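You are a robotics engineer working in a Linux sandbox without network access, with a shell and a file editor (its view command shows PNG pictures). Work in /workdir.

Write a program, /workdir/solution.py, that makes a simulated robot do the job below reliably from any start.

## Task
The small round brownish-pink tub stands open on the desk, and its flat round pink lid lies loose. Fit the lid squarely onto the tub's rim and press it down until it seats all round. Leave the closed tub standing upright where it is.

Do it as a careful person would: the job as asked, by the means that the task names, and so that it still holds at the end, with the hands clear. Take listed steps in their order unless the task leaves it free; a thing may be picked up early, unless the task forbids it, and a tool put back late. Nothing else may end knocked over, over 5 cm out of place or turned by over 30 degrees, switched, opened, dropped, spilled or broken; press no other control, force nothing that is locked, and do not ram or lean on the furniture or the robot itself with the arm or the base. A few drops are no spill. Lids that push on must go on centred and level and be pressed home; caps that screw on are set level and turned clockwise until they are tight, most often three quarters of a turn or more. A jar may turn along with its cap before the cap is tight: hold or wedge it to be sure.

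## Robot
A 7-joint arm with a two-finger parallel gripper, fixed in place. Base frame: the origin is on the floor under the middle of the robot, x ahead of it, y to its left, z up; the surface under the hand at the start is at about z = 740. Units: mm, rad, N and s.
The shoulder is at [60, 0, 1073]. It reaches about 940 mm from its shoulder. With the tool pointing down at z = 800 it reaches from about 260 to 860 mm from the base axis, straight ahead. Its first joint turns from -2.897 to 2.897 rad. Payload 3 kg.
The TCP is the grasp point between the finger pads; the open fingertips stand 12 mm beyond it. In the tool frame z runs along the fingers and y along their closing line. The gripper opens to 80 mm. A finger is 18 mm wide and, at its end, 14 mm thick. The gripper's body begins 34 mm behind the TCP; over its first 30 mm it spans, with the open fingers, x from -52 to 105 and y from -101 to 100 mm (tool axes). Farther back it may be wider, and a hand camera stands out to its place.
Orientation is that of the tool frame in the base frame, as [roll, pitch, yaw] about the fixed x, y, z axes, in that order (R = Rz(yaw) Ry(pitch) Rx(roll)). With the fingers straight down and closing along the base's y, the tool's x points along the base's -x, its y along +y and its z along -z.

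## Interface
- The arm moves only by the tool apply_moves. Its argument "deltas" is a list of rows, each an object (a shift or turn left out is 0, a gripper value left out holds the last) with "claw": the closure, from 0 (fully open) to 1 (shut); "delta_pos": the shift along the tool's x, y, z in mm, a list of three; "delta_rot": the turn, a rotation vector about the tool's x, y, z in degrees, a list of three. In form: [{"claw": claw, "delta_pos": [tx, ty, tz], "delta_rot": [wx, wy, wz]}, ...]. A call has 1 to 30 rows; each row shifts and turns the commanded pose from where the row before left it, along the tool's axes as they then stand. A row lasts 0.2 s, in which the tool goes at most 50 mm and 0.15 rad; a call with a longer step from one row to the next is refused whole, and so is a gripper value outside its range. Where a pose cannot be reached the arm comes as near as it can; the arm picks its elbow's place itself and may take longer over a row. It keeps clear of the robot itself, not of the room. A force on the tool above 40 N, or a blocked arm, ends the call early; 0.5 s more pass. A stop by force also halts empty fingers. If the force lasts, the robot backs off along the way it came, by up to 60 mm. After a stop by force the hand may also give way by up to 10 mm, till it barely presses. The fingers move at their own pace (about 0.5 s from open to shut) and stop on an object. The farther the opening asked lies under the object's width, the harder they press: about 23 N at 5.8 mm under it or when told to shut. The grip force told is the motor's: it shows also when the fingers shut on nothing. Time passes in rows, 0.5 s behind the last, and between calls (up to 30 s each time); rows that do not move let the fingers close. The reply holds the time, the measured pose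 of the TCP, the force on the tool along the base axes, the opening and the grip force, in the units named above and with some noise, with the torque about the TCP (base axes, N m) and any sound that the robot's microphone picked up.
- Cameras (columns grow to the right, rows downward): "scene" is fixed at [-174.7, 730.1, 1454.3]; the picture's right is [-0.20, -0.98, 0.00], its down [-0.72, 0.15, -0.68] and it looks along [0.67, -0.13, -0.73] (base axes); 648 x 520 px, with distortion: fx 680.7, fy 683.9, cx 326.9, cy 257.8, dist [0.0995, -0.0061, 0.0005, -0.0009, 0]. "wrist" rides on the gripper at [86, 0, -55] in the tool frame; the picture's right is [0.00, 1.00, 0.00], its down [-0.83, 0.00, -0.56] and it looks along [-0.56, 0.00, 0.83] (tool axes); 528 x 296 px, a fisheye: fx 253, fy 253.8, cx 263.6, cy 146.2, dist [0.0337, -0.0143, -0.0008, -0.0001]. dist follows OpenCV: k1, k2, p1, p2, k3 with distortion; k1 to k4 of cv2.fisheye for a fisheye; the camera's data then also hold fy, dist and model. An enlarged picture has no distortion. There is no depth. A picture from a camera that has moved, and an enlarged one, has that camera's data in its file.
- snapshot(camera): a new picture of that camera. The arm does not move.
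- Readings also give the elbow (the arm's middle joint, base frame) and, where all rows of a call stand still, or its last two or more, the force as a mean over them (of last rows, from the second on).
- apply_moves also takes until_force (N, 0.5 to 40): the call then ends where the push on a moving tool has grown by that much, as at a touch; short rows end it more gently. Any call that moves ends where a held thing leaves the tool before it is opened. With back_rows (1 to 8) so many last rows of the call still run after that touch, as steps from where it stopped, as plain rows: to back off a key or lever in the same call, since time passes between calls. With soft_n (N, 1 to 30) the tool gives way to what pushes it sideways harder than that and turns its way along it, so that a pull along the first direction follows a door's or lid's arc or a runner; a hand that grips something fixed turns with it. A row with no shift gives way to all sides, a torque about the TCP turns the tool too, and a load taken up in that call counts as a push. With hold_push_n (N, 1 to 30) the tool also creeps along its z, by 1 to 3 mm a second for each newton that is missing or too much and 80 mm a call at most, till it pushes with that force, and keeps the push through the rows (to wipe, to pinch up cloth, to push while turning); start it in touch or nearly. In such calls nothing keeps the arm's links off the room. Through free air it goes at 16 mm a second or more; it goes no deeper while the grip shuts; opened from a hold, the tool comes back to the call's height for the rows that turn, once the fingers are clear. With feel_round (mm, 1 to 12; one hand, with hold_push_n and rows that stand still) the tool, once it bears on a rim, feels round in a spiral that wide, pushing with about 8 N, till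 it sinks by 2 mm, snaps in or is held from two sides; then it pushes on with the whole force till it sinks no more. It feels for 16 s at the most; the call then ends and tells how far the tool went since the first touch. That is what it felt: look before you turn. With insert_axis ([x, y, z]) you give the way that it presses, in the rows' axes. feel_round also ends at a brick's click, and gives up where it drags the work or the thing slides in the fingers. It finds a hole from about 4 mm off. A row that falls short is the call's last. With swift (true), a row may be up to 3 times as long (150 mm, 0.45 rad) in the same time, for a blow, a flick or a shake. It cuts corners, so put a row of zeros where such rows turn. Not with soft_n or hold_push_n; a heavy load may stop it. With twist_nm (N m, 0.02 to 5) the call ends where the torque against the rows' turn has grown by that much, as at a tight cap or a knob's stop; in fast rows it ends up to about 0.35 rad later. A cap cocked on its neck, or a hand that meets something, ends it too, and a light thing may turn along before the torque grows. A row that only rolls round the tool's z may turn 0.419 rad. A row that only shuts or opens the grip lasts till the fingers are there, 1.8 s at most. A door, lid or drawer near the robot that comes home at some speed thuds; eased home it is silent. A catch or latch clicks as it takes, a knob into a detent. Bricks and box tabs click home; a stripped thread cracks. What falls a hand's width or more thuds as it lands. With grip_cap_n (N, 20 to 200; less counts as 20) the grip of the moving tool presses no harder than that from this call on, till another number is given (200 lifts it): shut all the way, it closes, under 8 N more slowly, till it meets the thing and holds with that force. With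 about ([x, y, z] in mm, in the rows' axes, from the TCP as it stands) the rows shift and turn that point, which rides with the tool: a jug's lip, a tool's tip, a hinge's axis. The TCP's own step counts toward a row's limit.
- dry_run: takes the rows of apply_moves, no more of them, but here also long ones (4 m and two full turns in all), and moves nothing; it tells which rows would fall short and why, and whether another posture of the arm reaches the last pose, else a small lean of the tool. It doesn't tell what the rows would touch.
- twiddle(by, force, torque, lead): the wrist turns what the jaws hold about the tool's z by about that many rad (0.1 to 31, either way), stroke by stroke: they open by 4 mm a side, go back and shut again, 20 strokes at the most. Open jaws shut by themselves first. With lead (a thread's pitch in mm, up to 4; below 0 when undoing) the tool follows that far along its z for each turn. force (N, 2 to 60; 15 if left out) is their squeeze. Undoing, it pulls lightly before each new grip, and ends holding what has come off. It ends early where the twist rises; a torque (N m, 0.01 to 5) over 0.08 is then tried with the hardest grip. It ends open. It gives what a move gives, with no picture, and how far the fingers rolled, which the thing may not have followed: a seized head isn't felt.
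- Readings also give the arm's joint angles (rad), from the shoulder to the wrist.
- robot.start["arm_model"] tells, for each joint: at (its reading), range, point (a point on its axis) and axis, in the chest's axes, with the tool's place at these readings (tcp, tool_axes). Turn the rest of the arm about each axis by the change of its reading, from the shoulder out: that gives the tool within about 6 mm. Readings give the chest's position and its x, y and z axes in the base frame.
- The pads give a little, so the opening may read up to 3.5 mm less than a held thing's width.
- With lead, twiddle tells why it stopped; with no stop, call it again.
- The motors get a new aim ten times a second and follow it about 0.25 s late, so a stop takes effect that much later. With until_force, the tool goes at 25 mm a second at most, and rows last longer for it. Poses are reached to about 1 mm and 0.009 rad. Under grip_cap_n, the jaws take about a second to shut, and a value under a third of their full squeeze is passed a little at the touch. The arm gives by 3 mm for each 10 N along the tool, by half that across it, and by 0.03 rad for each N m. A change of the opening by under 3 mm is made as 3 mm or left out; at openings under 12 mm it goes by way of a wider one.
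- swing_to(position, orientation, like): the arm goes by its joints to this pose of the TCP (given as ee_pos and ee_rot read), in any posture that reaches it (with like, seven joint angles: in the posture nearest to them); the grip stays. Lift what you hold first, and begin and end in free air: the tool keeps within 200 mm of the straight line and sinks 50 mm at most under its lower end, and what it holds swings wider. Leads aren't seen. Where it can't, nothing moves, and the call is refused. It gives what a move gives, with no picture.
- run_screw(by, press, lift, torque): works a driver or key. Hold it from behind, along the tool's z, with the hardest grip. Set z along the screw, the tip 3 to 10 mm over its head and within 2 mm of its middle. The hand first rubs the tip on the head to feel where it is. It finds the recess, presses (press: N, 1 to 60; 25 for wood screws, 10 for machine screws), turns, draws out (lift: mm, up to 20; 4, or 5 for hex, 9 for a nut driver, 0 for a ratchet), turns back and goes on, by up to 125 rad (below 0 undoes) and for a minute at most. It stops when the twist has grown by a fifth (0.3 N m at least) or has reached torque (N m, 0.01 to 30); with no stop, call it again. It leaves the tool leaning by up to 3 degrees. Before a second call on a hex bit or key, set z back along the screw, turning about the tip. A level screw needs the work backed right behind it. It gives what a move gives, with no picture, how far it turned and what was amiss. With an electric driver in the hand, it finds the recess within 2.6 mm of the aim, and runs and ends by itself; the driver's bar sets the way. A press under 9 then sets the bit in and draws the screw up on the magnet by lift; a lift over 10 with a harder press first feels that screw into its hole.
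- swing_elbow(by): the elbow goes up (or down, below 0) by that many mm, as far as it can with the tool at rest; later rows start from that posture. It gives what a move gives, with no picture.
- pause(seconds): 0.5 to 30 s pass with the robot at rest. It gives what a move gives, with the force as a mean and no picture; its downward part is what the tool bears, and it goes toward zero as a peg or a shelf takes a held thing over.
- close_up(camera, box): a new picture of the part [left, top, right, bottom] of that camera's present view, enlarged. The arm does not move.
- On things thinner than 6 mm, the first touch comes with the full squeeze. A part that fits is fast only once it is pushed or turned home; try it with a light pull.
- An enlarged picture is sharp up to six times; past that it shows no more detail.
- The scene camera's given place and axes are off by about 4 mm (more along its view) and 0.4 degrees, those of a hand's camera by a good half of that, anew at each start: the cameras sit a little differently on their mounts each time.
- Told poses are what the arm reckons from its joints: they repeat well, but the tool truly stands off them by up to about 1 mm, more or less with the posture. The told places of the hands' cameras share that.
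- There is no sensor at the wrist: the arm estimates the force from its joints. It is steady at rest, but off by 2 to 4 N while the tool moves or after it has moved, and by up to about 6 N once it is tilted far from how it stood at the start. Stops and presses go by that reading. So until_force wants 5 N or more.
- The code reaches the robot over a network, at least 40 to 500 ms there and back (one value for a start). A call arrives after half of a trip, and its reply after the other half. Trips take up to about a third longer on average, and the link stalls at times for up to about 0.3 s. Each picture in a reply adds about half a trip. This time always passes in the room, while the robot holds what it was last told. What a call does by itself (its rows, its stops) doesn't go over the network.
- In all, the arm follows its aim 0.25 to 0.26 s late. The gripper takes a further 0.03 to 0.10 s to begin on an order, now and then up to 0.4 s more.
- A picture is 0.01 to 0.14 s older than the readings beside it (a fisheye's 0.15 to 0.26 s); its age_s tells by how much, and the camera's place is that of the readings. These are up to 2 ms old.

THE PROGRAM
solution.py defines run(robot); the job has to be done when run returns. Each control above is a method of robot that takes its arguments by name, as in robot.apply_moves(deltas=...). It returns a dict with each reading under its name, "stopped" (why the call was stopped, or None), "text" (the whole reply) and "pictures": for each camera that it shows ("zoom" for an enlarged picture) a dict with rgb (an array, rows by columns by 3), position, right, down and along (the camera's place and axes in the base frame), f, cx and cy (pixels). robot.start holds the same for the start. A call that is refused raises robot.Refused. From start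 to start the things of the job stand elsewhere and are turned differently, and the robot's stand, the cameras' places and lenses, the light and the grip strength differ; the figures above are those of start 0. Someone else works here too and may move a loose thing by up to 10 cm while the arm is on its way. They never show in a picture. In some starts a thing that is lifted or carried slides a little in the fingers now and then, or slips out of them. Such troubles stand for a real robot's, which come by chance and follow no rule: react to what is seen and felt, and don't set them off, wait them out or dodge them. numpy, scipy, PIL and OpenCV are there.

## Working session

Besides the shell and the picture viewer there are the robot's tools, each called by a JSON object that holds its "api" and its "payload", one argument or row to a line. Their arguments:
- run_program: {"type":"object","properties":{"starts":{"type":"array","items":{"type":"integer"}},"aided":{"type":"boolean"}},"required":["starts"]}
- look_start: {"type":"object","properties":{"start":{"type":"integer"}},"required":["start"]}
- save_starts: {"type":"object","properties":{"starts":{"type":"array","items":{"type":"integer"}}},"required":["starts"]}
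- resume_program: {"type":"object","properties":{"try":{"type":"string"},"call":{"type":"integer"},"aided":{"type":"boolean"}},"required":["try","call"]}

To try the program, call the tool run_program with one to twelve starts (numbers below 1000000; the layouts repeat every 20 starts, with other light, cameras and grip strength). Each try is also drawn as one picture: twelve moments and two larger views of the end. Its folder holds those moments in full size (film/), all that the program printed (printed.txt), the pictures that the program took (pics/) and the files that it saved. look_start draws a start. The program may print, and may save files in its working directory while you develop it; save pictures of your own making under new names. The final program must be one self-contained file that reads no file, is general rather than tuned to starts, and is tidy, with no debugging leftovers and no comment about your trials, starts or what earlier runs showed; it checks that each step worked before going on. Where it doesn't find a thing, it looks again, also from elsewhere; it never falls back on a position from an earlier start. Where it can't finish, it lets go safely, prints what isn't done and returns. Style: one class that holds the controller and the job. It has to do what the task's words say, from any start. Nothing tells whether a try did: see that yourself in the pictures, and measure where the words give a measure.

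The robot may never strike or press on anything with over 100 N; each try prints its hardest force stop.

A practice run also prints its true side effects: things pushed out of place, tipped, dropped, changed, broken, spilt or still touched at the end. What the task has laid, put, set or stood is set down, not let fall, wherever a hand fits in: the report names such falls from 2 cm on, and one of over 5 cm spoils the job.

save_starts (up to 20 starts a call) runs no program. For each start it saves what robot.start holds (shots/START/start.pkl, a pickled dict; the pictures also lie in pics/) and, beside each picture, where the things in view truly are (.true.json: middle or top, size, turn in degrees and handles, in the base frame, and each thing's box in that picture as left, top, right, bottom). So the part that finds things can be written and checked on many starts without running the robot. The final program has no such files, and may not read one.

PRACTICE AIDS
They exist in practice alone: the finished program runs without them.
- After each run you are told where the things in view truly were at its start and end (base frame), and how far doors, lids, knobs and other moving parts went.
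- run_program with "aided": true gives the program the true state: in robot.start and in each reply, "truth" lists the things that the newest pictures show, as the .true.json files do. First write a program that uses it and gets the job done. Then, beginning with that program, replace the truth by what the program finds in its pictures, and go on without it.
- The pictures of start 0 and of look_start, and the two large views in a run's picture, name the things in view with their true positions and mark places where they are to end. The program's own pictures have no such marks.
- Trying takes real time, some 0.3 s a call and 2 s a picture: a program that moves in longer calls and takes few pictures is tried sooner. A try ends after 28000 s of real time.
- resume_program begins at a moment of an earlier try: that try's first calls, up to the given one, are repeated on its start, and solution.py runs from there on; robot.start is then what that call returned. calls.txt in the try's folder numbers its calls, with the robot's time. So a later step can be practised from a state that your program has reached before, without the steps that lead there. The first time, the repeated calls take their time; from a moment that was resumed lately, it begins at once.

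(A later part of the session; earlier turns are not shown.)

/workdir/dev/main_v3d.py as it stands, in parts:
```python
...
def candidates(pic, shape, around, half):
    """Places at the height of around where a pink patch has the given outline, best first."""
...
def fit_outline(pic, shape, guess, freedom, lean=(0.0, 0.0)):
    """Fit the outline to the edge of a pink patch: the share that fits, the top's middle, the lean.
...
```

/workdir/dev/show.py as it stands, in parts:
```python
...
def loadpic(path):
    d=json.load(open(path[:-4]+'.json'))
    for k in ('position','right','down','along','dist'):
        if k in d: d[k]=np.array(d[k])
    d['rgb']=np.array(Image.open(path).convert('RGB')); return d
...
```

{"api": "run_program", "payload": {
  "starts": [217,216,204,203,213,218,200,201,202,205]
}}

```text
start 217: the program ran to its end; ended at 44 s after 32 calls; force stops 0; side effects: none; picture: runs/020_start217/film.png
truly, at the start (base frame, mm): small tub middle [399.0, 734.0, 756.0], turned -114.0 degrees; cleaning dish middle [670.0, -10.0, 758.0], turned 0.0 degrees; wire nippers handle middle [467.0, 582.0, 746.0], turned to -0.0 degrees (shut 0.0, open 32.0); wire nippers middle [446.0, 594.0, 746.0], turned 0.0 degrees; spares box middle [800.0, 410.0, 830.0], turned -90.0 degrees; lid middle [340.0, 610.0, 745.0], turned 0.0 degrees
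truly, at the end (base frame, mm): small tub middle [399.0, 735.0, 756.0], turned -114.0 degrees; lid middle [399.0, 735.0, 770.0], turned 13.0 degrees; case screw middle [436.0, 669.0, 743.0], turned 0.0 degrees; wire nippers middle [446.0, 594.0, 746.0], turned 0.0 degrees; wire nippers handle middle [467.0, 582.0, 746.0], turned to -0.0 degrees (shut 0.0, open 32.0); small pliers middle [496.0, 799.0, 747.0], turned 0.0 degrees; small pliers handle middle [529.0, 791.0, 754.0], turned to 0.0 degrees (shut 0.0, open 32.0); combination pliers middle [549.0, 794.0, 746.0], turned 0.0 degrees; combination pliers handle middle [571.0, 771.0, 746.0], turned to 0.0 degrees (shut 0.0, open 32.0); long screwdriver middle [599.0, 802.0, 753.0], turned -175.0 degrees; bottom front fan rotor middle [242.0, 822.0, 869.0], turned to -0.0 degrees (shut 0.0, open 360.0); long-handled pliers handle middle [510.0, 852.0, 745.0], turned to 0.0 degrees (shut 0.0, open 32.0); middle front fan rotor middle [242.0, 823.0, 988.0], turned to -0.0 degrees (shut 0.0, open 360.0); long-handled pliers middle [505.0, 900.0, 745.0], turned 0.0 degrees; front panel lead middle [454.0, 957.0, 943.0]; front panel plug middle [454.0, 957.0, 820.0], turned -7.0 degrees
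truly, parts that move: wire nippers handle turns from 0 (shut) to 32 (open) degrees: -0 at the start, -0 to -0 on the way, -0 at the end; glass side door turns from 0 (shut) to 110 (open) degrees: -0 at the start, -0 to -0 on the way, -0 at the end; middle front fan rotor turns from 0 (shut) to 360 (open) degrees: -0 at the start, -0 to -0 on the way, -0 at the end; right mouse button slides from 0 (shut) to 1 (open) mm: -0 at the start, -0 to -0 on the way, -0 at the end; computer power button slides from 0 (shut) to 2 (open) mm: -0 at the start, -0 to -0 on the way, -0 at the end; bottom front fan rotor turns from 0 (shut) to 360 (open) degrees: -0 at the start, -0 to -0 on the way, -0 at the end; scroll wheel turns from 0 (shut) to 360 (open) degrees: -0 at the start, -0 to -0 on the way, -0 at the end; left mouse button slides from 0 (shut) to 1 (open) mm: -0 at the start, -0 to -0 on the way, -0 at the end
The lid is seated on the tub.

start 216: the program ran to its end; ended at 82 s after 44 calls; force stops 0; side effects: none; picture: runs/020_start216/film.png
truly, at the start (base frame, mm): small tub middle [863.0, 364.0, 756.0], turned -67.0 degrees; glass side door middle [627.0, 526.0, 1027.0], turned to -0.0 degrees (shut 0.0, open 110.0); wireless mouse middle [563.0, 462.0, 761.0], turned -46.0 degrees; right mouse button middle [592.0, 471.0, 766.0], slid to -0.0 (shut 0.0, open 1.0); left mouse button middle [572.0, 491.0, 766.0], slid to -0.0 (shut 0.0, open 1.0); lid middle [707.0, 226.0, 745.0], turned -45.0 degrees; work mat middle [557.0, 523.0, 741.0], turned -45.0 degrees
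truly, at the end (base frame, mm): small tub middle [868.0, 361.0, 756.0], turned -66.0 degrees; lid middle [868.0, 361.0, 770.0], turned -46.0 degrees; case screw middle [817.0, 201.0, 743.0], turned -45.0 degrees; small pliers middle [951.0, 249.0, 747.0], turned -45.0 degrees; small pliers handle middle [968.0, 221.0, 754.0], turned to 0.0 degrees (shut 0.0, open 32.0); wire nippers middle [771.0, 140.0, 746.0], turned -45.0 degrees; combination pliers middle [985.0, 209.0, 746.0], turned -45.0 degrees; long-handled pliers handle middle [998.0, 278.0, 745.0], turned to 0.0 degrees (shut 0.0, open 32.0); wire nippers handle middle [777.0, 117.0, 746.0], turned to -0.0 degrees (shut 0.0, open 32.0); front panel lead middle [1033.0, 391.0, 943.0]; combination pliers handle middle [984.0, 177.0, 746.0], turned to 0.0 degrees (shut 0.0, open 32.0); front panel plug middle [1033.0, 391.0, 820.0], turned -52.0 degrees; long-handled pliers middle [1029.0, 315.0, 745.0], turned -45.0 degrees; long screwdriver middle [1027.0, 179.0, 753.0], turned 140.0 degrees; empty computer case middle [1019.0, 511.0, 950.0], turned -52.0 degrees; tape roll middle [1114.0, 271.0, 746.0], turned -45.0 degrees
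truly, parts that move: glass side door turns from 0 (shut) to 110 (open) degrees: -0 at the start, -0 to -0 on the way, -0 at the end; right mouse button slides from 0 (shut) to 1 (open) mm: -0 at the start, -0 to -0 on the way, -0 at the end; left mouse button slides from 0 (shut) to 1 (open) mm: -0 at the start, -0 to -0 on the way, -0 at the end; wire nippers handle turns from 0 (shut) to 32 (open) degrees: -0 at the start, -0 to -0 on the way, -0 at the end; small pliers handle turns from 0 (shut) to 32 (open) degrees: 0 at the start, 0 to 0 on the way, 0 at the end; combination pliers handle turns from 0 (shut) to 32 (open) degrees: 0 at the start, 0 to 0 on the way, 0 at the end; long-handled pliers handle turns from 0 (shut) to 32 (open) degrees: 0 at the start, 0 to 0 on the way, 0 at the end; scroll wheel turns from 0 (shut) to 360 (open) degrees: -0 at the start, -0 to -0 on the way, -0 at the end
The lid is seated on the tub.

start 204: the program ran to its end; ended at 40 s after 32 calls; force stops 0; side effects: none; picture: runs/020_start204/film.png
truly, at the start (base frame, mm): small tub middle [781.0, 352.0, 756.0], turned -140.0 degrees; wire nippers handle middle [671.0, 81.0, 746.0], turned to -0.0 degrees (shut 0.0, open 32.0); wire nippers middle [665.0, 105.0, 746.0], turned -45.0 degrees; lid middle [601.0, 191.0, 745.0], turned -45.0 degrees; case screw middle [711.0, 165.0, 743.0], turned -45.0 degrees; spares box middle [785.0, -276.0, 830.0], turned -135.0 degrees
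truly, at the end (base frame, mm): small tub middle [781.0, 353.0, 756.0], turned -139.0 degrees; lid middle [781.0, 353.0, 770.0], turned -10.0 degrees; front panel lead middle [927.0, 356.0, 943.0]; small pliers middle [845.0, 214.0, 747.0], turned -45.0 degrees; front panel plug middle [927.0, 356.0, 820.0], turned -52.0 degrees; small pliers handle middle [862.0, 185.0, 754.0], turned to 0.0 degrees (shut 0.0, open 32.0); long-handled pliers handle middle [892.0, 242.0, 745.0], turned to 0.0 degrees (shut 0.0, open 32.0); long-handled pliers middle [923.0, 280.0, 745.0], turned -45.0 degrees; combination pliers middle [879.0, 174.0, 746.0], turned -45.0 degrees; case screw middle [711.0, 165.0, 743.0], turned -45.0 degrees; combination pliers handle middle [878.0, 142.0, 746.0], turned to 0.0 degrees (shut 0.0, open 32.0); empty computer case middle [913.0, 476.0, 950.0], turned -52.0 degrees; wire nippers middle [665.0, 105.0, 746.0], turned -45.0 degrees; long screwdriver middle [920.0, 143.0, 753.0], turned 140.0 degrees; wire nippers handle middle [671.0, 81.0, 746.0], turned to -0.0 degrees (shut 0.0, open 32.0); tape roll middle [1008.0, 235.0, 746.0], turned -45.0 degrees
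truly, parts that move: wire nippers handle turns from 0 (shut) to 32 (open) degrees: -0 at the start, -0 to -0 on the way, -0 at the end; glass side door turns from 0 (shut) to 110 (open) degrees: -0 at the start, -0 to -0 on the way, -0 at the end; right mouse button slides from 0 (shut) to 1 (open) mm: -0 at the start, -0 to -0 on the way, -0 at the end; computer power button slides from 0 (shut) to 2 (open) mm: -0 at the start, -0 to -0 on the way, -0 at the end; scroll wheel turns from 0 (shut) to 360 (open) degrees: -0 at the start, -0 to -0 on the way, -0 at the end; left mouse button slides from 0 (shut) to 1 (open) mm: -0 at the start, -0 to -0 on the way, -0 at the end; cooler fan rotor turns from 0 (shut) to 360 (open) degrees: 0 at the start, 0 to 0 on the way, 0 at the end; small pliers handle turns from 0 (shut) to 32 (open) degrees: 0 at the start, 0 to 0 on the way, 0 at the end
The lid is seated on the tub.

start 203: the program ran to its end; ended at 52 s after 32 calls; force stops 0; side effects: none; picture: runs/020_start203/film.png
truly, at the start (base frame, mm): small tub middle [758.0, 352.0, 756.0], turned -5.0 degrees; glass side door middle [557.0, 526.0, 1027.0], turned to -0.0 degrees (shut 0.0, open 110.0); wireless mouse middle [492.0, 462.0, 761.0], turned -46.0 degrees; left mouse button middle [501.0, 491.0, 766.0], slid to -0.0 (shut 0.0, open 1.0); right mouse button middle [521.0, 471.0, 766.0], slid to -0.0 (shut 0.0, open 1.0); work mat middle [487.0, 523.0, 741.0], turned -45.0 degrees; computer tower middle [641.0, 585.0, 969.0], turned -53.0 degrees; computer power button middle [676.0, 434.0, 1198.0], slid to -0.0 (shut 0.0, open 2.0); magnetic dust filter middle [629.0, 603.0, 1199.0], turned -53.0 degrees; video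 plug middle [531.0, 741.0, 970.0], turned 37.0 degrees; reset button middle [699.0, 447.0, 1198.0], slid to -0.0 (shut 0.0, open 2.0); short video lead middle [493.0, 786.0, 965.0]; cable ferrite middle [463.0, 814.0, 956.0], turned -45.0 degrees; keypad dot key middle [382.0, 735.0, 763.0], slid to -0.0 (shut 0.0, open 4.0); keypad zero key middle [354.0, 740.0, 763.0], slid to -0.0 (shut 0.0, open 4.0); keypad enter key middle [403.0, 740.0, 763.0], slid to -0.0 (shut 0.0, open 4.0)
truly, at the end (base frame, mm): small tub middle [759.0, 353.0, 756.0], turned -5.0 degrees; lid middle [759.0, 353.0, 770.0], turned -7.0 degrees; case screw middle [746.0, 201.0, 743.0], turned -45.0 degrees; small pliers middle [880.0, 249.0, 747.0], turned -45.0 degrees; small pliers handle middle [898.0, 221.0, 754.0], turned to 0.0 degrees (shut 0.0, open 32.0); wire nippers middle [700.0, 140.0, 746.0], turned -45.0 degrees; combination pliers middle [914.0, 209.0, 746.0], turned -45.0 degrees; long-handled pliers handle middle [928.0, 278.0, 745.0], turned to 0.0 degrees (shut 0.0, open 32.0); wire nippers handle middle [707.0, 117.0, 746.0], turned to -0.0 degrees (shut 0.0, open 32.0); combination pliers handle middle [914.0, 177.0, 746.0], turned to 0.0 degrees (shut 0.0, open 32.0); front panel lead middle [962.0, 391.0, 943.0]; front panel plug middle [962.0, 391.0, 820.0], turned -52.0 degrees; long-handled pliers middle [958.0, 315.0, 745.0], turned -45.0 degrees; long screwdriver middle [956.0, 179.0, 753.0], turned 140.0 degrees; empty computer case middle [948.0, 511.0, 950.0], turned -52.0 degrees; sata plug middle [1050.0, 187.0, 792.0], turned -58.0 degrees
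truly, parts that move: glass side door turns from 0 (shut) to 110 (open) degrees: -0 at the start, -0 to -0 on the way, -0 at the end; left mouse button slides from 0 (shut) to 1 (open) mm: -0 at the start, -0 to -0 on the way, -0 at the end; right mouse button slides from 0 (shut) to 1 (open) mm: -0 at the start, -0 to -0 on the way, -0 at the end; computer power button slides from 0 (shut) to 2 (open) mm: -0 at the start, -0 to -0 on the way, -0 at the end; reset button slides from 0 (shut) to 2 (open) mm: -0 at the start, -0 to -0 on the way, -0 at the end; keypad dot key slides from 0 (shut) to 4 (open) mm: -0 at the start, -0 to -0 on the way, -0 at the end; keypad zero key slides from 0 (shut) to 4 (open) mm: -0 at the start, -0 to -0 on the way, -0 at the end; keypad enter key slides from 0 (shut) to 4 (open) mm: -0 at the start, -0 to -0 on the way, -0 at the end
The lid is seated on the tub.

start 213: the program ran to its end; ended at 45 s after 32 calls; force stops 0; side effects: none; picture: runs/020_start213/film.png
truly, at the start (base frame, mm): small tub middle [825.0, 354.0, 756.0], turned -94.0 degrees; cleaning dish middle [467.0, -410.0, 758.0], turned -45.0 degrees; spares box middle [856.0, -205.0, 830.0], turned -135.0 degrees; lid middle [580.0, -523.0, 883.0], turned -135.0 degrees; alcohol bottle middle [580.0, -523.0, 814.0], turned -135.0 degrees
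truly, at the end (base frame, mm): small tub middle [827.0, 356.0, 756.0], turned -95.0 degrees; lid middle [827.0, 356.0, 770.0], turned -31.0 degrees; case screw middle [781.0, 236.0, 743.0], turned -45.0 degrees; small pliers middle [916.0, 285.0, 747.0], turned -45.0 degrees; bottom front fan rotor middle [752.0, 481.0, 869.0], turned to -0.0 degrees (shut 0.0, open 360.0); wire nippers middle [736.0, 175.0, 746.0], turned -45.0 degrees; small pliers handle middle [933.0, 256.0, 754.0], turned to 0.0 degrees (shut 0.0, open 32.0); combination pliers middle [950.0, 244.0, 746.0], turned -45.0 degrees; middle front fan rotor middle [754.0, 481.0, 988.0], turned to -0.0 degrees (shut 0.0, open 360.0); wire nippers handle middle [742.0, 152.0, 746.0], turned to -0.0 degrees (shut 0.0, open 32.0); long-handled pliers handle middle [963.0, 313.0, 745.0], turned to 0.0 degrees (shut 0.0, open 32.0); combination pliers handle middle [949.0, 212.0, 746.0], turned to 0.0 degrees (shut 0.0, open 32.0); front panel lead middle [997.0, 426.0, 943.0]; long screwdriver middle [991.0, 214.0, 753.0], turned 140.0 degrees; front panel plug middle [997.0, 426.0, 820.0], turned -52.0 degrees; long-handled pliers middle [993.0, 350.0, 745.0], turned -45.0 degrees
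truly, parts that move: wire nippers handle turns from 0 (shut) to 32 (open) degrees: -0 at the start, -0 to -0 on the way, -0 at the end; glass side door turns from 0 (shut) to 110 (open) degrees: -0 at the start, -0 to -0 on the way, -0 at the end; middle front fan rotor turns from 0 (shut) to 360 (open) degrees: -0 at the start, -0 to -0 on the way, -0 at the end; right mouse button slides from 0 (shut) to 1 (open) mm: -0 at the start, -0 to -0 on the way, -0 at the end; bottom front fan rotor turns from 0 (shut) to 360 (open) degrees: -0 at the start, -0 to -0 on the way, -0 at the end; left mouse button slides from 0 (shut) to 1 (open) mm: -0 at the start, -0 to -0 on the way, -0 at the end; small pliers handle turns from 0 (shut) to 32 (open) degrees: 0 at the start, 0 to 0 on the way, 0 at the end; combination pliers handle turns from 0 (shut) to 32 (open) degrees: 0 at the start, 0 to 0 on the way, 0 at the end
The lid is seated on the tub.

start 218: the program ran to its end; ended at 57 s after 32 calls; force stops 0; side effects: none; picture: runs/020_start218/film.png
truly, at the start (base frame, mm): small tub middle [181.0, 789.0, 756.0], turned -4.0 degrees; lid middle [240.0, 710.0, 745.0], turned 0.0 degrees; wire nippers handle middle [367.0, 682.0, 746.0], turned to -0.0 degrees (shut 0.0, open 32.0); wire nippers middle [346.0, 694.0, 746.0], turned 0.0 degrees; case screw middle [336.0, 769.0, 743.0], turned 0.0 degrees; glass side door middle [-28.0, 866.0, 1027.0], turned to -0.0 degrees (shut 0.0, open 110.0); wireless mouse middle [-29.0, 775.0, 761.0], turned -1.0 degrees; right mouse button middle [-15.0, 801.0, 766.0], slid to -0.0 (shut 0.0, open 1.0); scroll wheel middle [-29.0, 806.0, 767.0], turned to -0.0 degrees (shut 0.0, open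 360.0)
truly, at the end (base frame, mm): small tub middle [181.0, 788.0, 756.0], turned -4.0 degrees; lid middle [181.0, 788.0, 770.0], turned 17.0 degrees; case screw middle [336.0, 769.0, 743.0], turned 0.0 degrees; wire nippers middle [346.0, 694.0, 746.0], turned 0.0 degrees; wire nippers handle middle [367.0, 682.0, 746.0], turned to -0.0 degrees (shut 0.0, open 32.0); right mouse button middle [-15.0, 801.0, 766.0], slid to -0.0 (shut 0.0, open 1.0); small pliers middle [396.0, 899.0, 747.0], turned 0.0 degrees; wireless mouse middle [-29.0, 775.0, 761.0], turned -1.0 degrees; scroll wheel middle [-29.0, 806.0, 767.0], turned to -0.0 degrees (shut 0.0, open 360.0); left mouse button middle [-43.0, 802.0, 766.0], slid to -0.0 (shut 0.0, open 1.0); small pliers handle middle [429.0, 891.0, 754.0], turned to 0.0 degrees (shut 0.0, open 32.0); combination pliers middle [449.0, 894.0, 746.0], turned 0.0 degrees; glass side door middle [-28.0, 866.0, 1027.0], turned to -0.0 degrees (shut 0.0, open 110.0); combination pliers handle middle [471.0, 871.0, 746.0], turned to 0.0 degrees (shut 0.0, open 32.0); long screwdriver middle [499.0, 902.0, 753.0], turned -175.0 degrees; long-handled pliers handle middle [410.0, 952.0, 745.0], turned to 0.0 degrees (shut 0.0, open 32.0)
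truly, parts that move: wire nippers handle turns from 0 (shut) to 32 (open) degrees: -0 at the start, -0 to -0 on the way, -0 at the end; glass side door turns from 0 (shut) to 110 (open) degrees: -0 at the start, -0 to -0 on the way, -0 at the end; right mouse button slides from 0 (shut) to 1 (open) mm: -0 at the start, -0 to -0 on the way, -0 at the end; scroll wheel turns from 0 (shut) to 360 (open) degrees: -0 at the start, -0 to -0 on the way, -0 at the end; left mouse button slides from 0 (shut) to 1 (open) mm: -0 at the start, -0 to -0 on the way, -0 at the end; small pliers handle turns from 0 (shut) to 32 (open) degrees: 0 at the start, 0 to 0 on the way, 0 at the end; combination pliers handle turns from 0 (shut) to 32 (open) degrees: 0 at the start, 0 to 0 on the way, 0 at the end; long-handled pliers handle turns from 0 (shut) to 32 (open) degrees: 0 at the start, 0 to 0 on the way, 0 at the end
The lid is seated on the tub.

start 200: the program ran to its end; ended at 50 s after 32 calls; force stops 0; side effects: none; picture: runs/020_start200/film.png
truly, at the start (base frame, mm): small tub middle [339.0, 817.0, 756.0], turned 81.0 degrees; cleaning dish middle [620.0, 90.0, 758.0], turned 0.0 degrees; lid middle [780.0, 90.0, 883.0], turned -90.0 degrees
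truly, at the end (base frame, mm): small tub middle [339.0, 819.0, 756.0], turned 80.0 degrees; lid middle [339.0, 819.0, 770.0], turned 3.0 degrees; case screw middle [386.0, 769.0, 743.0], turned 0.0 degrees; wire nippers middle [396.0, 694.0, 746.0], turned 0.0 degrees; wire nippers handle middle [417.0, 682.0, 746.0], turned to -0.0 degrees (shut 0.0, open 32.0); small pliers middle [446.0, 899.0, 747.0], turned 0.0 degrees; bottom front fan rotor middle [192.0, 922.0, 869.0], turned to -0.0 degrees (shut 0.0, open 360.0); small pliers handle middle [479.0, 891.0, 754.0], turned to 0.0 degrees (shut 0.0, open 32.0); combination pliers middle [499.0, 894.0, 746.0], turned 0.0 degrees; combination pliers handle middle [521.0, 871.0, 746.0], turned to 0.0 degrees (shut 0.0, open 32.0); long screwdriver middle [549.0, 902.0, 753.0], turned -175.0 degrees; long-handled pliers handle middle [460.0, 952.0, 745.0], turned to 0.0 degrees (shut 0.0, open 32.0); long-handled pliers middle [455.0, 1000.0, 745.0], turned 0.0 degrees; front panel lead middle [404.0, 1057.0, 943.0]; front panel plug middle [404.0, 1057.0, 820.0], turned -7.0 degrees; right mouse button middle [35.0, 801.0, 766.0], slid to -0.0 (shut 0.0, open 1.0)
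truly, parts that move: wire nippers handle turns from 0 (shut) to 32 (open) degrees: -0 at the start, -0 to -0 on the way, -0 at the end; glass side door turns from 0 (shut) to 110 (open) degrees: -0 at the start, -0 to -0 on the way, -0 at the end; bottom front fan rotor turns from 0 (shut) to 360 (open) degrees: -0 at the start, -0 to -0 on the way, -0 at the end; right mouse button slides from 0 (shut) to 1 (open) mm: -0 at the start, -0 to -0 on the way, -0 at the end; small pliers handle turns from 0 (shut) to 32 (open) degrees: 0 at the start, 0 to 0 on the way, 0 at the end; combination pliers handle turns from 0 (shut) to 32 (open) degrees: 0 at the start, 0 to 0 on the way, 0 at the end; long-handled pliers handle turns from 0 (shut) to 32 (open) degrees: 0 at the start, 0 to 0 on the way, 0 at the end; scroll wheel turns from 0 (shut) to 360 (open) degrees: -0 at the start, -0 to -0 on the way, -0 at the end
The lid is seated on the tub.

start 201: the program ran to its end; ended at 51 s after 32 calls; force stops 0; side effects: none; picture: runs/020_start201/film.png
truly, at the start (base frame, mm): small tub middle [356.0, 724.0, 756.0], turned -77.0 degrees; lid middle [290.0, 610.0, 745.0], turned 0.0 degrees; wire nippers middle [396.0, 594.0, 746.0], turned 0.0 degrees; wire nippers handle middle [417.0, 582.0, 746.0], turned to -0.0 degrees (shut 0.0, open 32.0); glass side door middle [22.0, 766.0, 1027.0], turned to -0.0 degrees (shut 0.0, open 110.0); wireless mouse middle [21.0, 675.0, 761.0], turned -1.0 degrees; right mouse button middle [35.0, 701.0, 766.0], slid to -0.0 (shut 0.0, open 1.0); case screw middle [386.0, 669.0, 743.0], turned 0.0 degrees; scroll wheel middle [21.0, 706.0, 767.0], turned to -0.0 degrees (shut 0.0, open 360.0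); left mouse button middle [7.0, 702.0, 766.0], slid to -0.0 (shut 0.0, open 1.0); work mat middle [-25.0, 714.0, 741.0], turned 0.0 degrees; cooler fan rotor middle [38.0, 863.0, 1071.0], turned to 0.0 degrees (shut 0.0, open 360.0)
truly, at the end (base frame, mm): small tub middle [355.0, 727.0, 756.0], turned -77.0 degrees; lid middle [355.0, 727.0, 770.0], turned 11.0 degrees; case screw middle [386.0, 669.0, 743.0], turned 0.0 degrees; wire nippers middle [396.0, 594.0, 746.0], turned 0.0 degrees; wire nippers handle middle [417.0, 582.0, 746.0], turned to -0.0 degrees (shut 0.0, open 32.0); small pliers middle [446.0, 799.0, 747.0], turned 0.0 degrees; small pliers handle middle [479.0, 791.0, 754.0], turned to 0.0 degrees (shut 0.0, open 32.0); combination pliers middle [499.0, 794.0, 746.0], turned 0.0 degrees; long screwdriver middle [549.0, 802.0, 753.0], turned -175.0 degrees; combination pliers handle middle [521.0, 771.0, 746.0], turned to 0.0 degrees (shut 0.0, open 32.0); long-handled pliers handle middle [460.0, 852.0, 745.0], turned to 0.0 degrees (shut 0.0, open 32.0); long-handled pliers middle [455.0, 900.0, 745.0], turned 0.0 degrees; front panel lead middle [404.0, 957.0, 943.0]; front panel plug middle [404.0, 957.0, 820.0], turned -7.0 degrees; sata plug middle [610.0, 874.0, 792.0], turned -13.0 degrees; memory stick middle [629.0, 869.0, 787.0], turned -86.0 degrees
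truly, parts that move: wire nippers handle turns from 0 (shut) to 32 (open) degrees: -0 at the start, -0 to -0 on the way, -0 at the end; glass side door turns from 0 (shut) to 110 (open) degrees: -0 at the start, -0 to -0 on the way, -0 at the end; right mouse button slides from 0 (shut) to 1 (open) mm: -0 at the start, -0 to -0 on the way, -0 at the end; scroll wheel turns from 0 (shut) to 360 (open) degrees: -0 at the start, -0 to -0 on the way, -0 at the end; left mouse button slides from 0 (shut) to 1 (open) mm: -0 at the start, -0 to -0 on the way, -0 at the end; cooler fan rotor turns from 0 (shut) to 360 (open) degrees: 0 at the start, 0 to 0 on the way, 0 at the end; small pliers handle turns from 0 (shut) to 32 (open) degrees: 0 at the start, 0 to 0 on the way, 0 at the end; combination pliers handle turns from 0 (shut) to 32 (open) degrees: 0 at the start, 0 to 0 on the way, 0 at the end
The lid is seated on the tub.

start 202: the program ran to its end; ended at 55 s after 32 calls; force stops 0; side effects: none; picture: runs/020_start202/film.png
truly, at the start (base frame, mm): small tub middle [320.0, 773.0, 756.0], turned -108.0 degrees; wire nippers handle middle [417.0, 582.0, 746.0], turned to -0.0 degrees (shut 0.0, open 32.0); lid middle [290.0, 610.0, 745.0], turned 0.0 degrees; wire nippers middle [396.0, 594.0, 746.0], turned 0.0 degrees; case screw middle [386.0, 669.0, 743.0], turned 0.0 degrees
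truly, at the end (base frame, mm): small tub middle [320.0, 775.0, 756.0], turned -108.0 degrees; lid middle [320.0, 775.0, 770.0], turned 20.0 degrees; case screw middle [386.0, 669.0, 743.0], turned 0.0 degrees; small pliers middle [446.0, 799.0, 747.0], turned 0.0 degrees; bottom front fan rotor middle [192.0, 822.0, 869.0], turned to -0.0 degrees (shut 0.0, open 360.0); wire nippers middle [396.0, 594.0, 746.0], turned 0.0 degrees; middle front fan rotor middle [192.0, 823.0, 988.0], turned to -0.0 degrees (shut 0.0, open 360.0); small pliers handle middle [479.0, 791.0, 754.0], turned to 0.0 degrees (shut 0.0, open 32.0); wire nippers handle middle [417.0, 582.0, 746.0], turned to -0.0 degrees (shut 0.0, open 32.0); combination pliers middle [499.0, 794.0, 746.0], turned 0.0 degrees; long-handled pliers handle middle [460.0, 852.0, 745.0], turned to 0.0 degrees (shut 0.0, open 32.0); combination pliers handle middle [521.0, 771.0, 746.0], turned to 0.0 degrees (shut 0.0, open 32.0); front panel lead middle [404.0, 957.0, 943.0]; long screwdriver middle [549.0, 802.0, 753.0], turned -175.0 degrees; front panel plug middle [404.0, 957.0, 820.0], turned -7.0 degrees; long-handled pliers middle [455.0, 900.0, 745.0], turned 0.0 degrees
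truly, parts that move: wire nippers handle turns from 0 (shut) to 32 (open) degrees: -0 at the start, -0 to -0 on the way, -0 at the end; middle front fan rotor turns from 0 (shut) to 360 (open) degrees: -0 at the start, -0 to -0 on the way, -0 at the end; glass side door turns from 0 (shut) to 110 (open) degrees: -0 at the start, -0 to -0 on the way, -0 at the end; bottom front fan rotor turns from 0 (shut) to 360 (open) degrees: -0 at the start, -0 to -0 on the way, -0 at the end; right mouse button slides from 0 (shut) to 1 (open) mm: -0 at the start, -0 to -0 on the way, -0 at the end; left mouse button slides from 0 (shut) to 1 (open) mm: -0 at the start, -0 to -0 on the way, -0 at the end; small pliers handle turns from 0 (shut) to 32 (open) degrees: 0 at the start, 0 to 0 on the way, 0 at the end; combination pliers handle turns from 0 (shut) to 32 (open) degrees: 0 at the start, 0 to 0 on the way, 0 at the end
The lid is seated on the tub.

start 205: the program ran to its end; ended at 43 s after 32 calls; force stops 0; side effects: none; picture: runs/020_start205/film.png
truly, at the start (base frame, mm): small tub middle [310.0, 734.0, 756.0], turned 124.0 degrees; glass side door middle [22.0, 766.0, 1027.0], turned to -0.0 degrees (shut 0.0, open 110.0); wireless mouse middle [21.0, 675.0, 761.0], turned -1.0 degrees; left mouse button middle [7.0, 702.0, 766.0], slid to -0.0 (shut 0.0, open 1.0); scroll wheel middle [21.0, 706.0, 767.0], turned to -0.0 degrees (shut 0.0, open 360.0); right mouse button middle [35.0, 701.0, 766.0], slid to -0.0 (shut 0.0, open 1.0); work mat middle [-25.0, 714.0, 741.0], turned 0.0 degrees
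truly, at the end (base frame, mm): small tub middle [311.0, 736.0, 756.0], turned 124.0 degrees; lid middle [311.0, 736.0, 770.0], turned 16.0 degrees; case screw middle [386.0, 669.0, 743.0], turned 0.0 degrees; wire nippers middle [396.0, 594.0, 746.0], turned 0.0 degrees; wire nippers handle middle [417.0, 582.0, 746.0], turned to -0.0 degrees (shut 0.0, open 32.0); small pliers middle [446.0, 799.0, 747.0], turned 0.0 degrees; small pliers handle middle [479.0, 791.0, 754.0], turned to 0.0 degrees (shut 0.0, open 32.0); combination pliers middle [499.0, 794.0, 746.0], turned 0.0 degrees; combination pliers handle middle [521.0, 771.0, 746.0], turned to 0.0 degrees (shut 0.0, open 32.0); long screwdriver middle [549.0, 802.0, 753.0], turned -175.0 degrees; long-handled pliers handle middle [460.0, 852.0, 745.0], turned to 0.0 degrees (shut 0.0, open 32.0); front panel lead middle [404.0, 957.0, 943.0]; long-handled pliers middle [455.0, 900.0, 745.0], turned 0.0 degrees; front panel plug middle [404.0, 957.0, 820.0], turned -7.0 degrees; right mouse button middle [35.0, 701.0, 766.0], slid to -0.0 (shut 0.0, open 1.0); scroll wheel middle [21.0, 706.0, 767.0], turned to -0.0 degrees (shut 0.0, open 360.0)
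truly, parts that move: glass side door turns from 0 (shut) to 110 (open) degrees: -0 at the start, -0 to -0 on the way, -0 at the end; left mouse button slides from 0 (shut) to 1 (open) mm: -0 at the start, -0 to -0 on the way, -0 at the end; scroll wheel turns from 0 (shut) to 360 (open) degrees: -0 at the start, -0 to -0 on the way, -0 at the end; right mouse button slides from 0 (shut) to 1 (open) mm: -0 at the start, -0 to -0 on the way, -0 at the end; wire nippers handle turns from 0 (shut) to 32 (open) degrees: -0 at the start, -0 to -0 on the way, -0 at the end; middle front fan rotor turns from 0 (shut) to 360 (open) degrees: -0 at the start, -0 to -0 on the way, -0 at the end; computer power button slides from 0 (shut) to 2 (open) mm: -0 at the start, -0 to -0 on the way, -0 at the end; reset button slides from 0 (shut) to 2 (open) mm: -0 at the start, -0 to -0 on the way, -0 at the end
The lid is seated on the tub.
```

View /workdir/runs/019_start215/film.png

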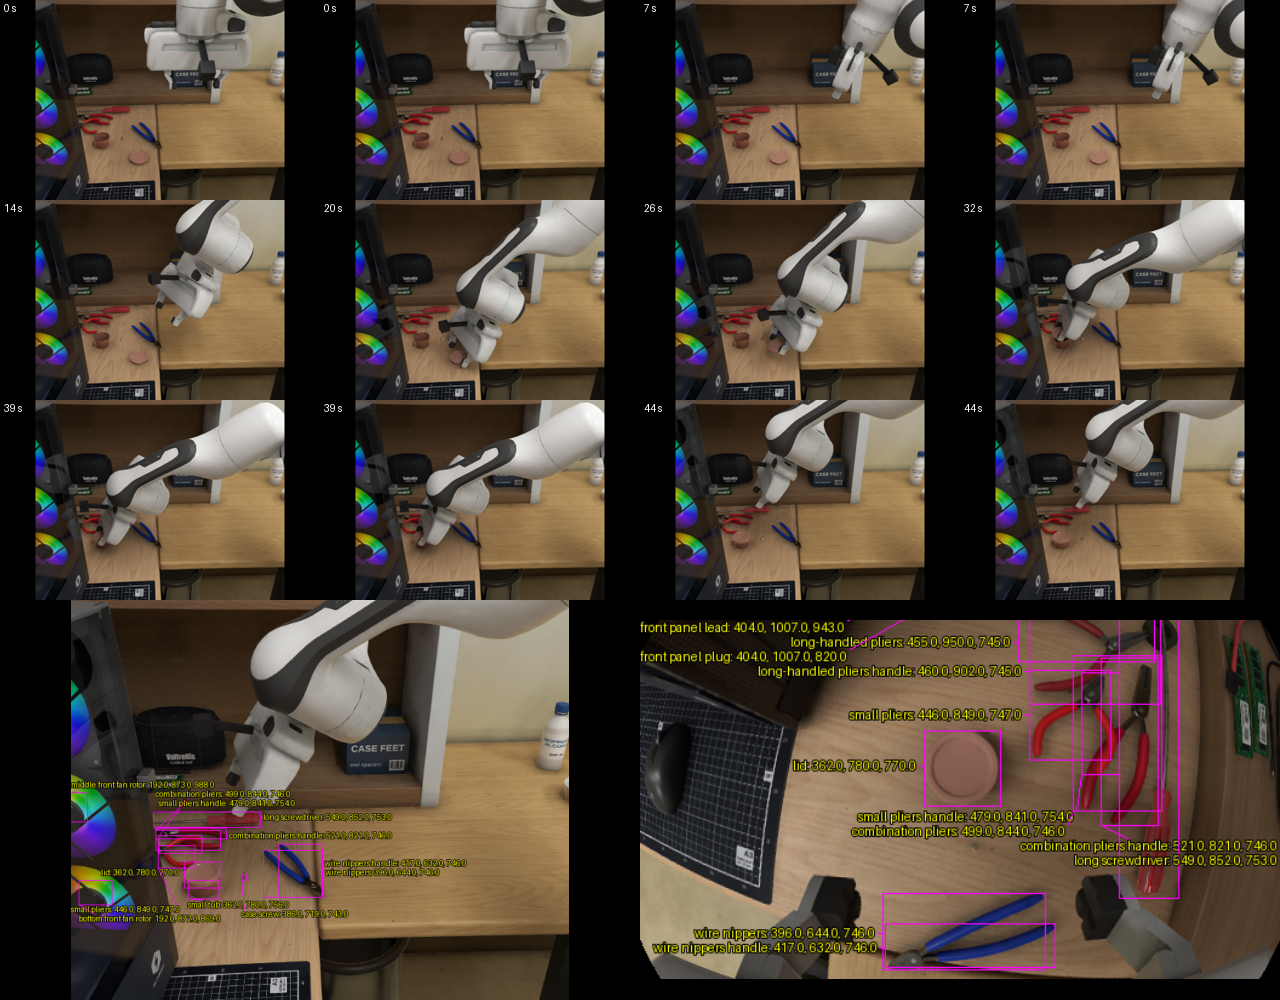

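```bash
cd /workdir; cat runs/020_start216/calls.txt | tr '\n' ';'; ls runs/020_start216/pics | tr '\n' ' '; cat dev/show.py
```

```text
1 0.1 s snapshot;2 1.5 s close_up;3 2.9 s close_up;4 3.5 s snapshot;5 6.5 s apply_moves;6 6.8 s snapshot;7 11.6 s apply_moves;8 14.9 s apply_moves;9 17.1 s apply_moves;10 17.4 s snapshot;11 17.9 s close_up;12 19.5 s apply_moves;13 22.1 s apply_moves;14 25.0 s apply_moves;15 26.1 s apply_moves;16 27.8 s apply_moves;17 29.6 s apply_moves;18 32.1 s apply_moves;19 32.4 s snapshot;20 33.0 s close_up;21 37.3 s apply_moves;22 37.6 s snapshot;23 38.1 s close_up;24 39.3 s apply_moves;25 41.0 s apply_moves;26 42.0 s apply_moves;27 46.1 s apply_moves;28 47.3 s apply_moves;29 54.0 s apply_moves;30 55.6 s apply_moves;31 55.9 s snapshot;32 56.4 s close_up;33 61.0 s apply_moves;34 61.2 s snapshot;35 61.7 s close_up;36 62.9 s apply_moves;37 64.5 s apply_moves;38 65.5 s apply_moves;39 71.1 s apply_moves;40 72.3 s apply_moves;41 74.1 s apply_moves;42 74.3 s snapshot;43 74.9 s close_up;44 81.7 s apply_moves;000_scene.json 000_scene.png 000_wrist.json 000_wrist.png 001_scene.json 001_scene.png 002_zoom.json 002_zoom.png 003_zoom.json 003_zoom.png 004_wrist.json 004_wrist.png 007_wrist.json 007_wrist.png 013_wrist.json 013_wrist.png 014_zoom.json 014_zoom.png 024_wrist.json 024_wrist.png 025_zoom.json 025_zoom.png 028_wrist.json 028_wrist.png 029_zoom.json 029_zoom.png 040_wrist.json 040_wrist.png 041_zoom.json 041_zoom.png 044_wrist.json 044_wrist.png 045_zoom.json 045_zoom.png 053_wrist.json 053_wrist.png 054_zoom.json 054_zoom.png import sys, glob, json, numpy as np
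from PIL import Image, ImageDraw
def loadpic(path):
    d=json.load(open(path[:-4]+'.json'))
    for k in ('position','right','down','along','dist'):
        if k in d: d[k]=np.array(d[k])
    d['rgb']=np.array(Image.open(path).convert('RGB')); return d
def sheet(paths,w=380,h=300,cols=4,gamma=1.0):
    rows=(len(paths)+cols-1)//cols; W=Image.new('RGB',(w*cols,h*rows))
    for i,p in enumerate(paths):
        im=Image.open(p).convert('RGB'); im.thumbnail((w,h)); ImageDraw.Draw(im).text((3,3),'/'.join(p.split('/')[-3::2]),fill=(255,255,0)); W.paste(im,(w*(i%cols),h*(i//cols)))
    W.save('/workdir/tmp.png')
if __name__=='__main__':
    sheet([p for a in sys.argv[1:] for p in sorted(glob.glob(a))])
```

View /workdir/runs/020_start216/film.png

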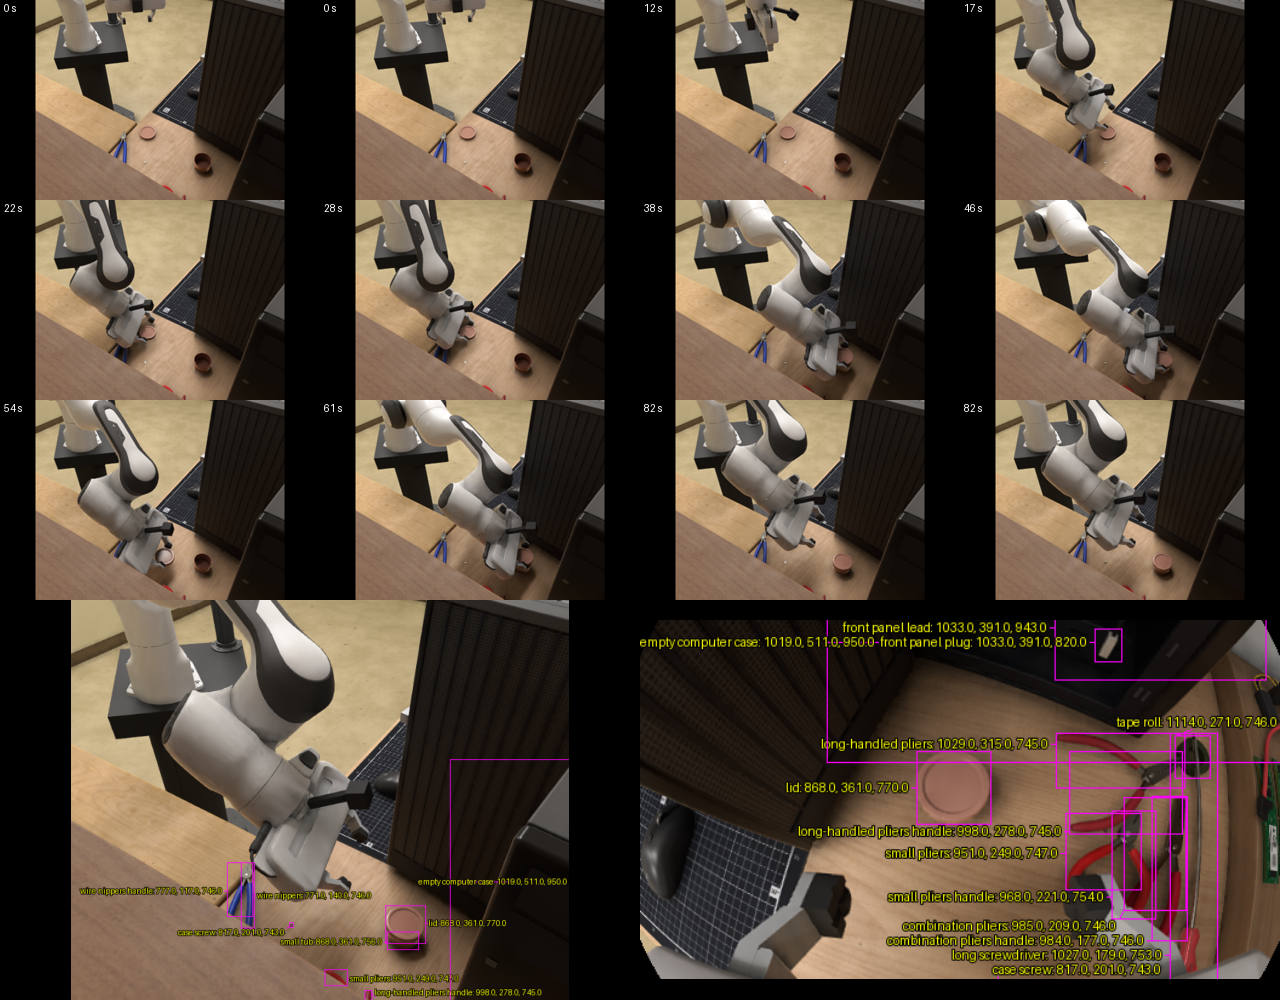

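```bash
cd /workdir; P=runs/020_start216/pics; python3 dev/show.py $P/024_wrist.png $P/025_zoom.png $P/028_wrist.png $P/029_zoom.png $P/040_wrist.png $P/041_zoom.png $P/044_wrist.png $P/045_zoom.png $P/053_wrist.png $P/054_zoom.png
cat > /tmp/chk.py <<'EOF'
import sys; sys.path[:0]=['/workdir','/workdir/dev']
import numpy as np, solution as S
from show import loadpic
P='/workdir/runs/020_start216/pics/'
np.set_printoptions(precision=1,suppress=True)
for n in ('025','041'):
    z=loadpic(P+n+'_zoom.png'); print(n,'cam',z['position'],'tub',S.fit_outline(z,S.RIM,np.array([864,364,771.]),3)[:2])
for n in ('029','045'):
    z=loadpic(P+n+'_zoom.png')
    g=np.array([864,364,792.]); c=S.candidates(z,S.LID,g,20)[:1]
    for st in [g]+c: print(n,'cam',z['position'],'lid',S.fit_outline(z,S.LID,st,3)[:2], S.fit_outline(z,S.LID,st,5))
z=loadpic(P+'054_zoom.png'); print(S.fit_outline(z,S.LID,np.array([868,361,774.]),3)[:2])
EOF
python3 /tmp/chk.py
```

```text
025 cam [836.  319.  900.7] tub (np.float64(1.0), array([863.2, 365.1, 770.2]))
041 cam [839.4 314.9 901.5] tub (np.float64(0.9777777777777777), array([865.1, 364.3, 770. ]))
029 cam [866.5 373.6 900.7] lid (np.float64(0.9555555555555556), array([862.1, 364.6, 791.5])) (np.float64(0.9555555555555556), array([862.3, 364.7, 791.5]), array([-0.6,  1.5]))
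029 cam [866.5 373.6 900.7] lid (np.float64(0.9555555555555556), array([862.1, 364.6, 791.5])) (np.float64(0.9555555555555556), array([862.3, 364.7, 791.5]), array([-0.6,  1.5]))
045 cam [867.6 373.7 900.1] lid (np.float64(0.9777777777777777), array([863.1, 365.5, 790.7])) (np.float64(0.9666666666666667), array([863. , 365.3, 790.9]), array([ 1.5, -0.7]))
045 cam [867.6 373.7 900.1] lid (np.float64(0.9777777777777777), array([863.1, 365.5, 790.8])) (np.float64(0.9666666666666667), array([863. , 365.3, 790.9]), array([ 1.6, -0.7]))
(np.float64(1.0), array([867.1, 362.6, 772.5]))
```

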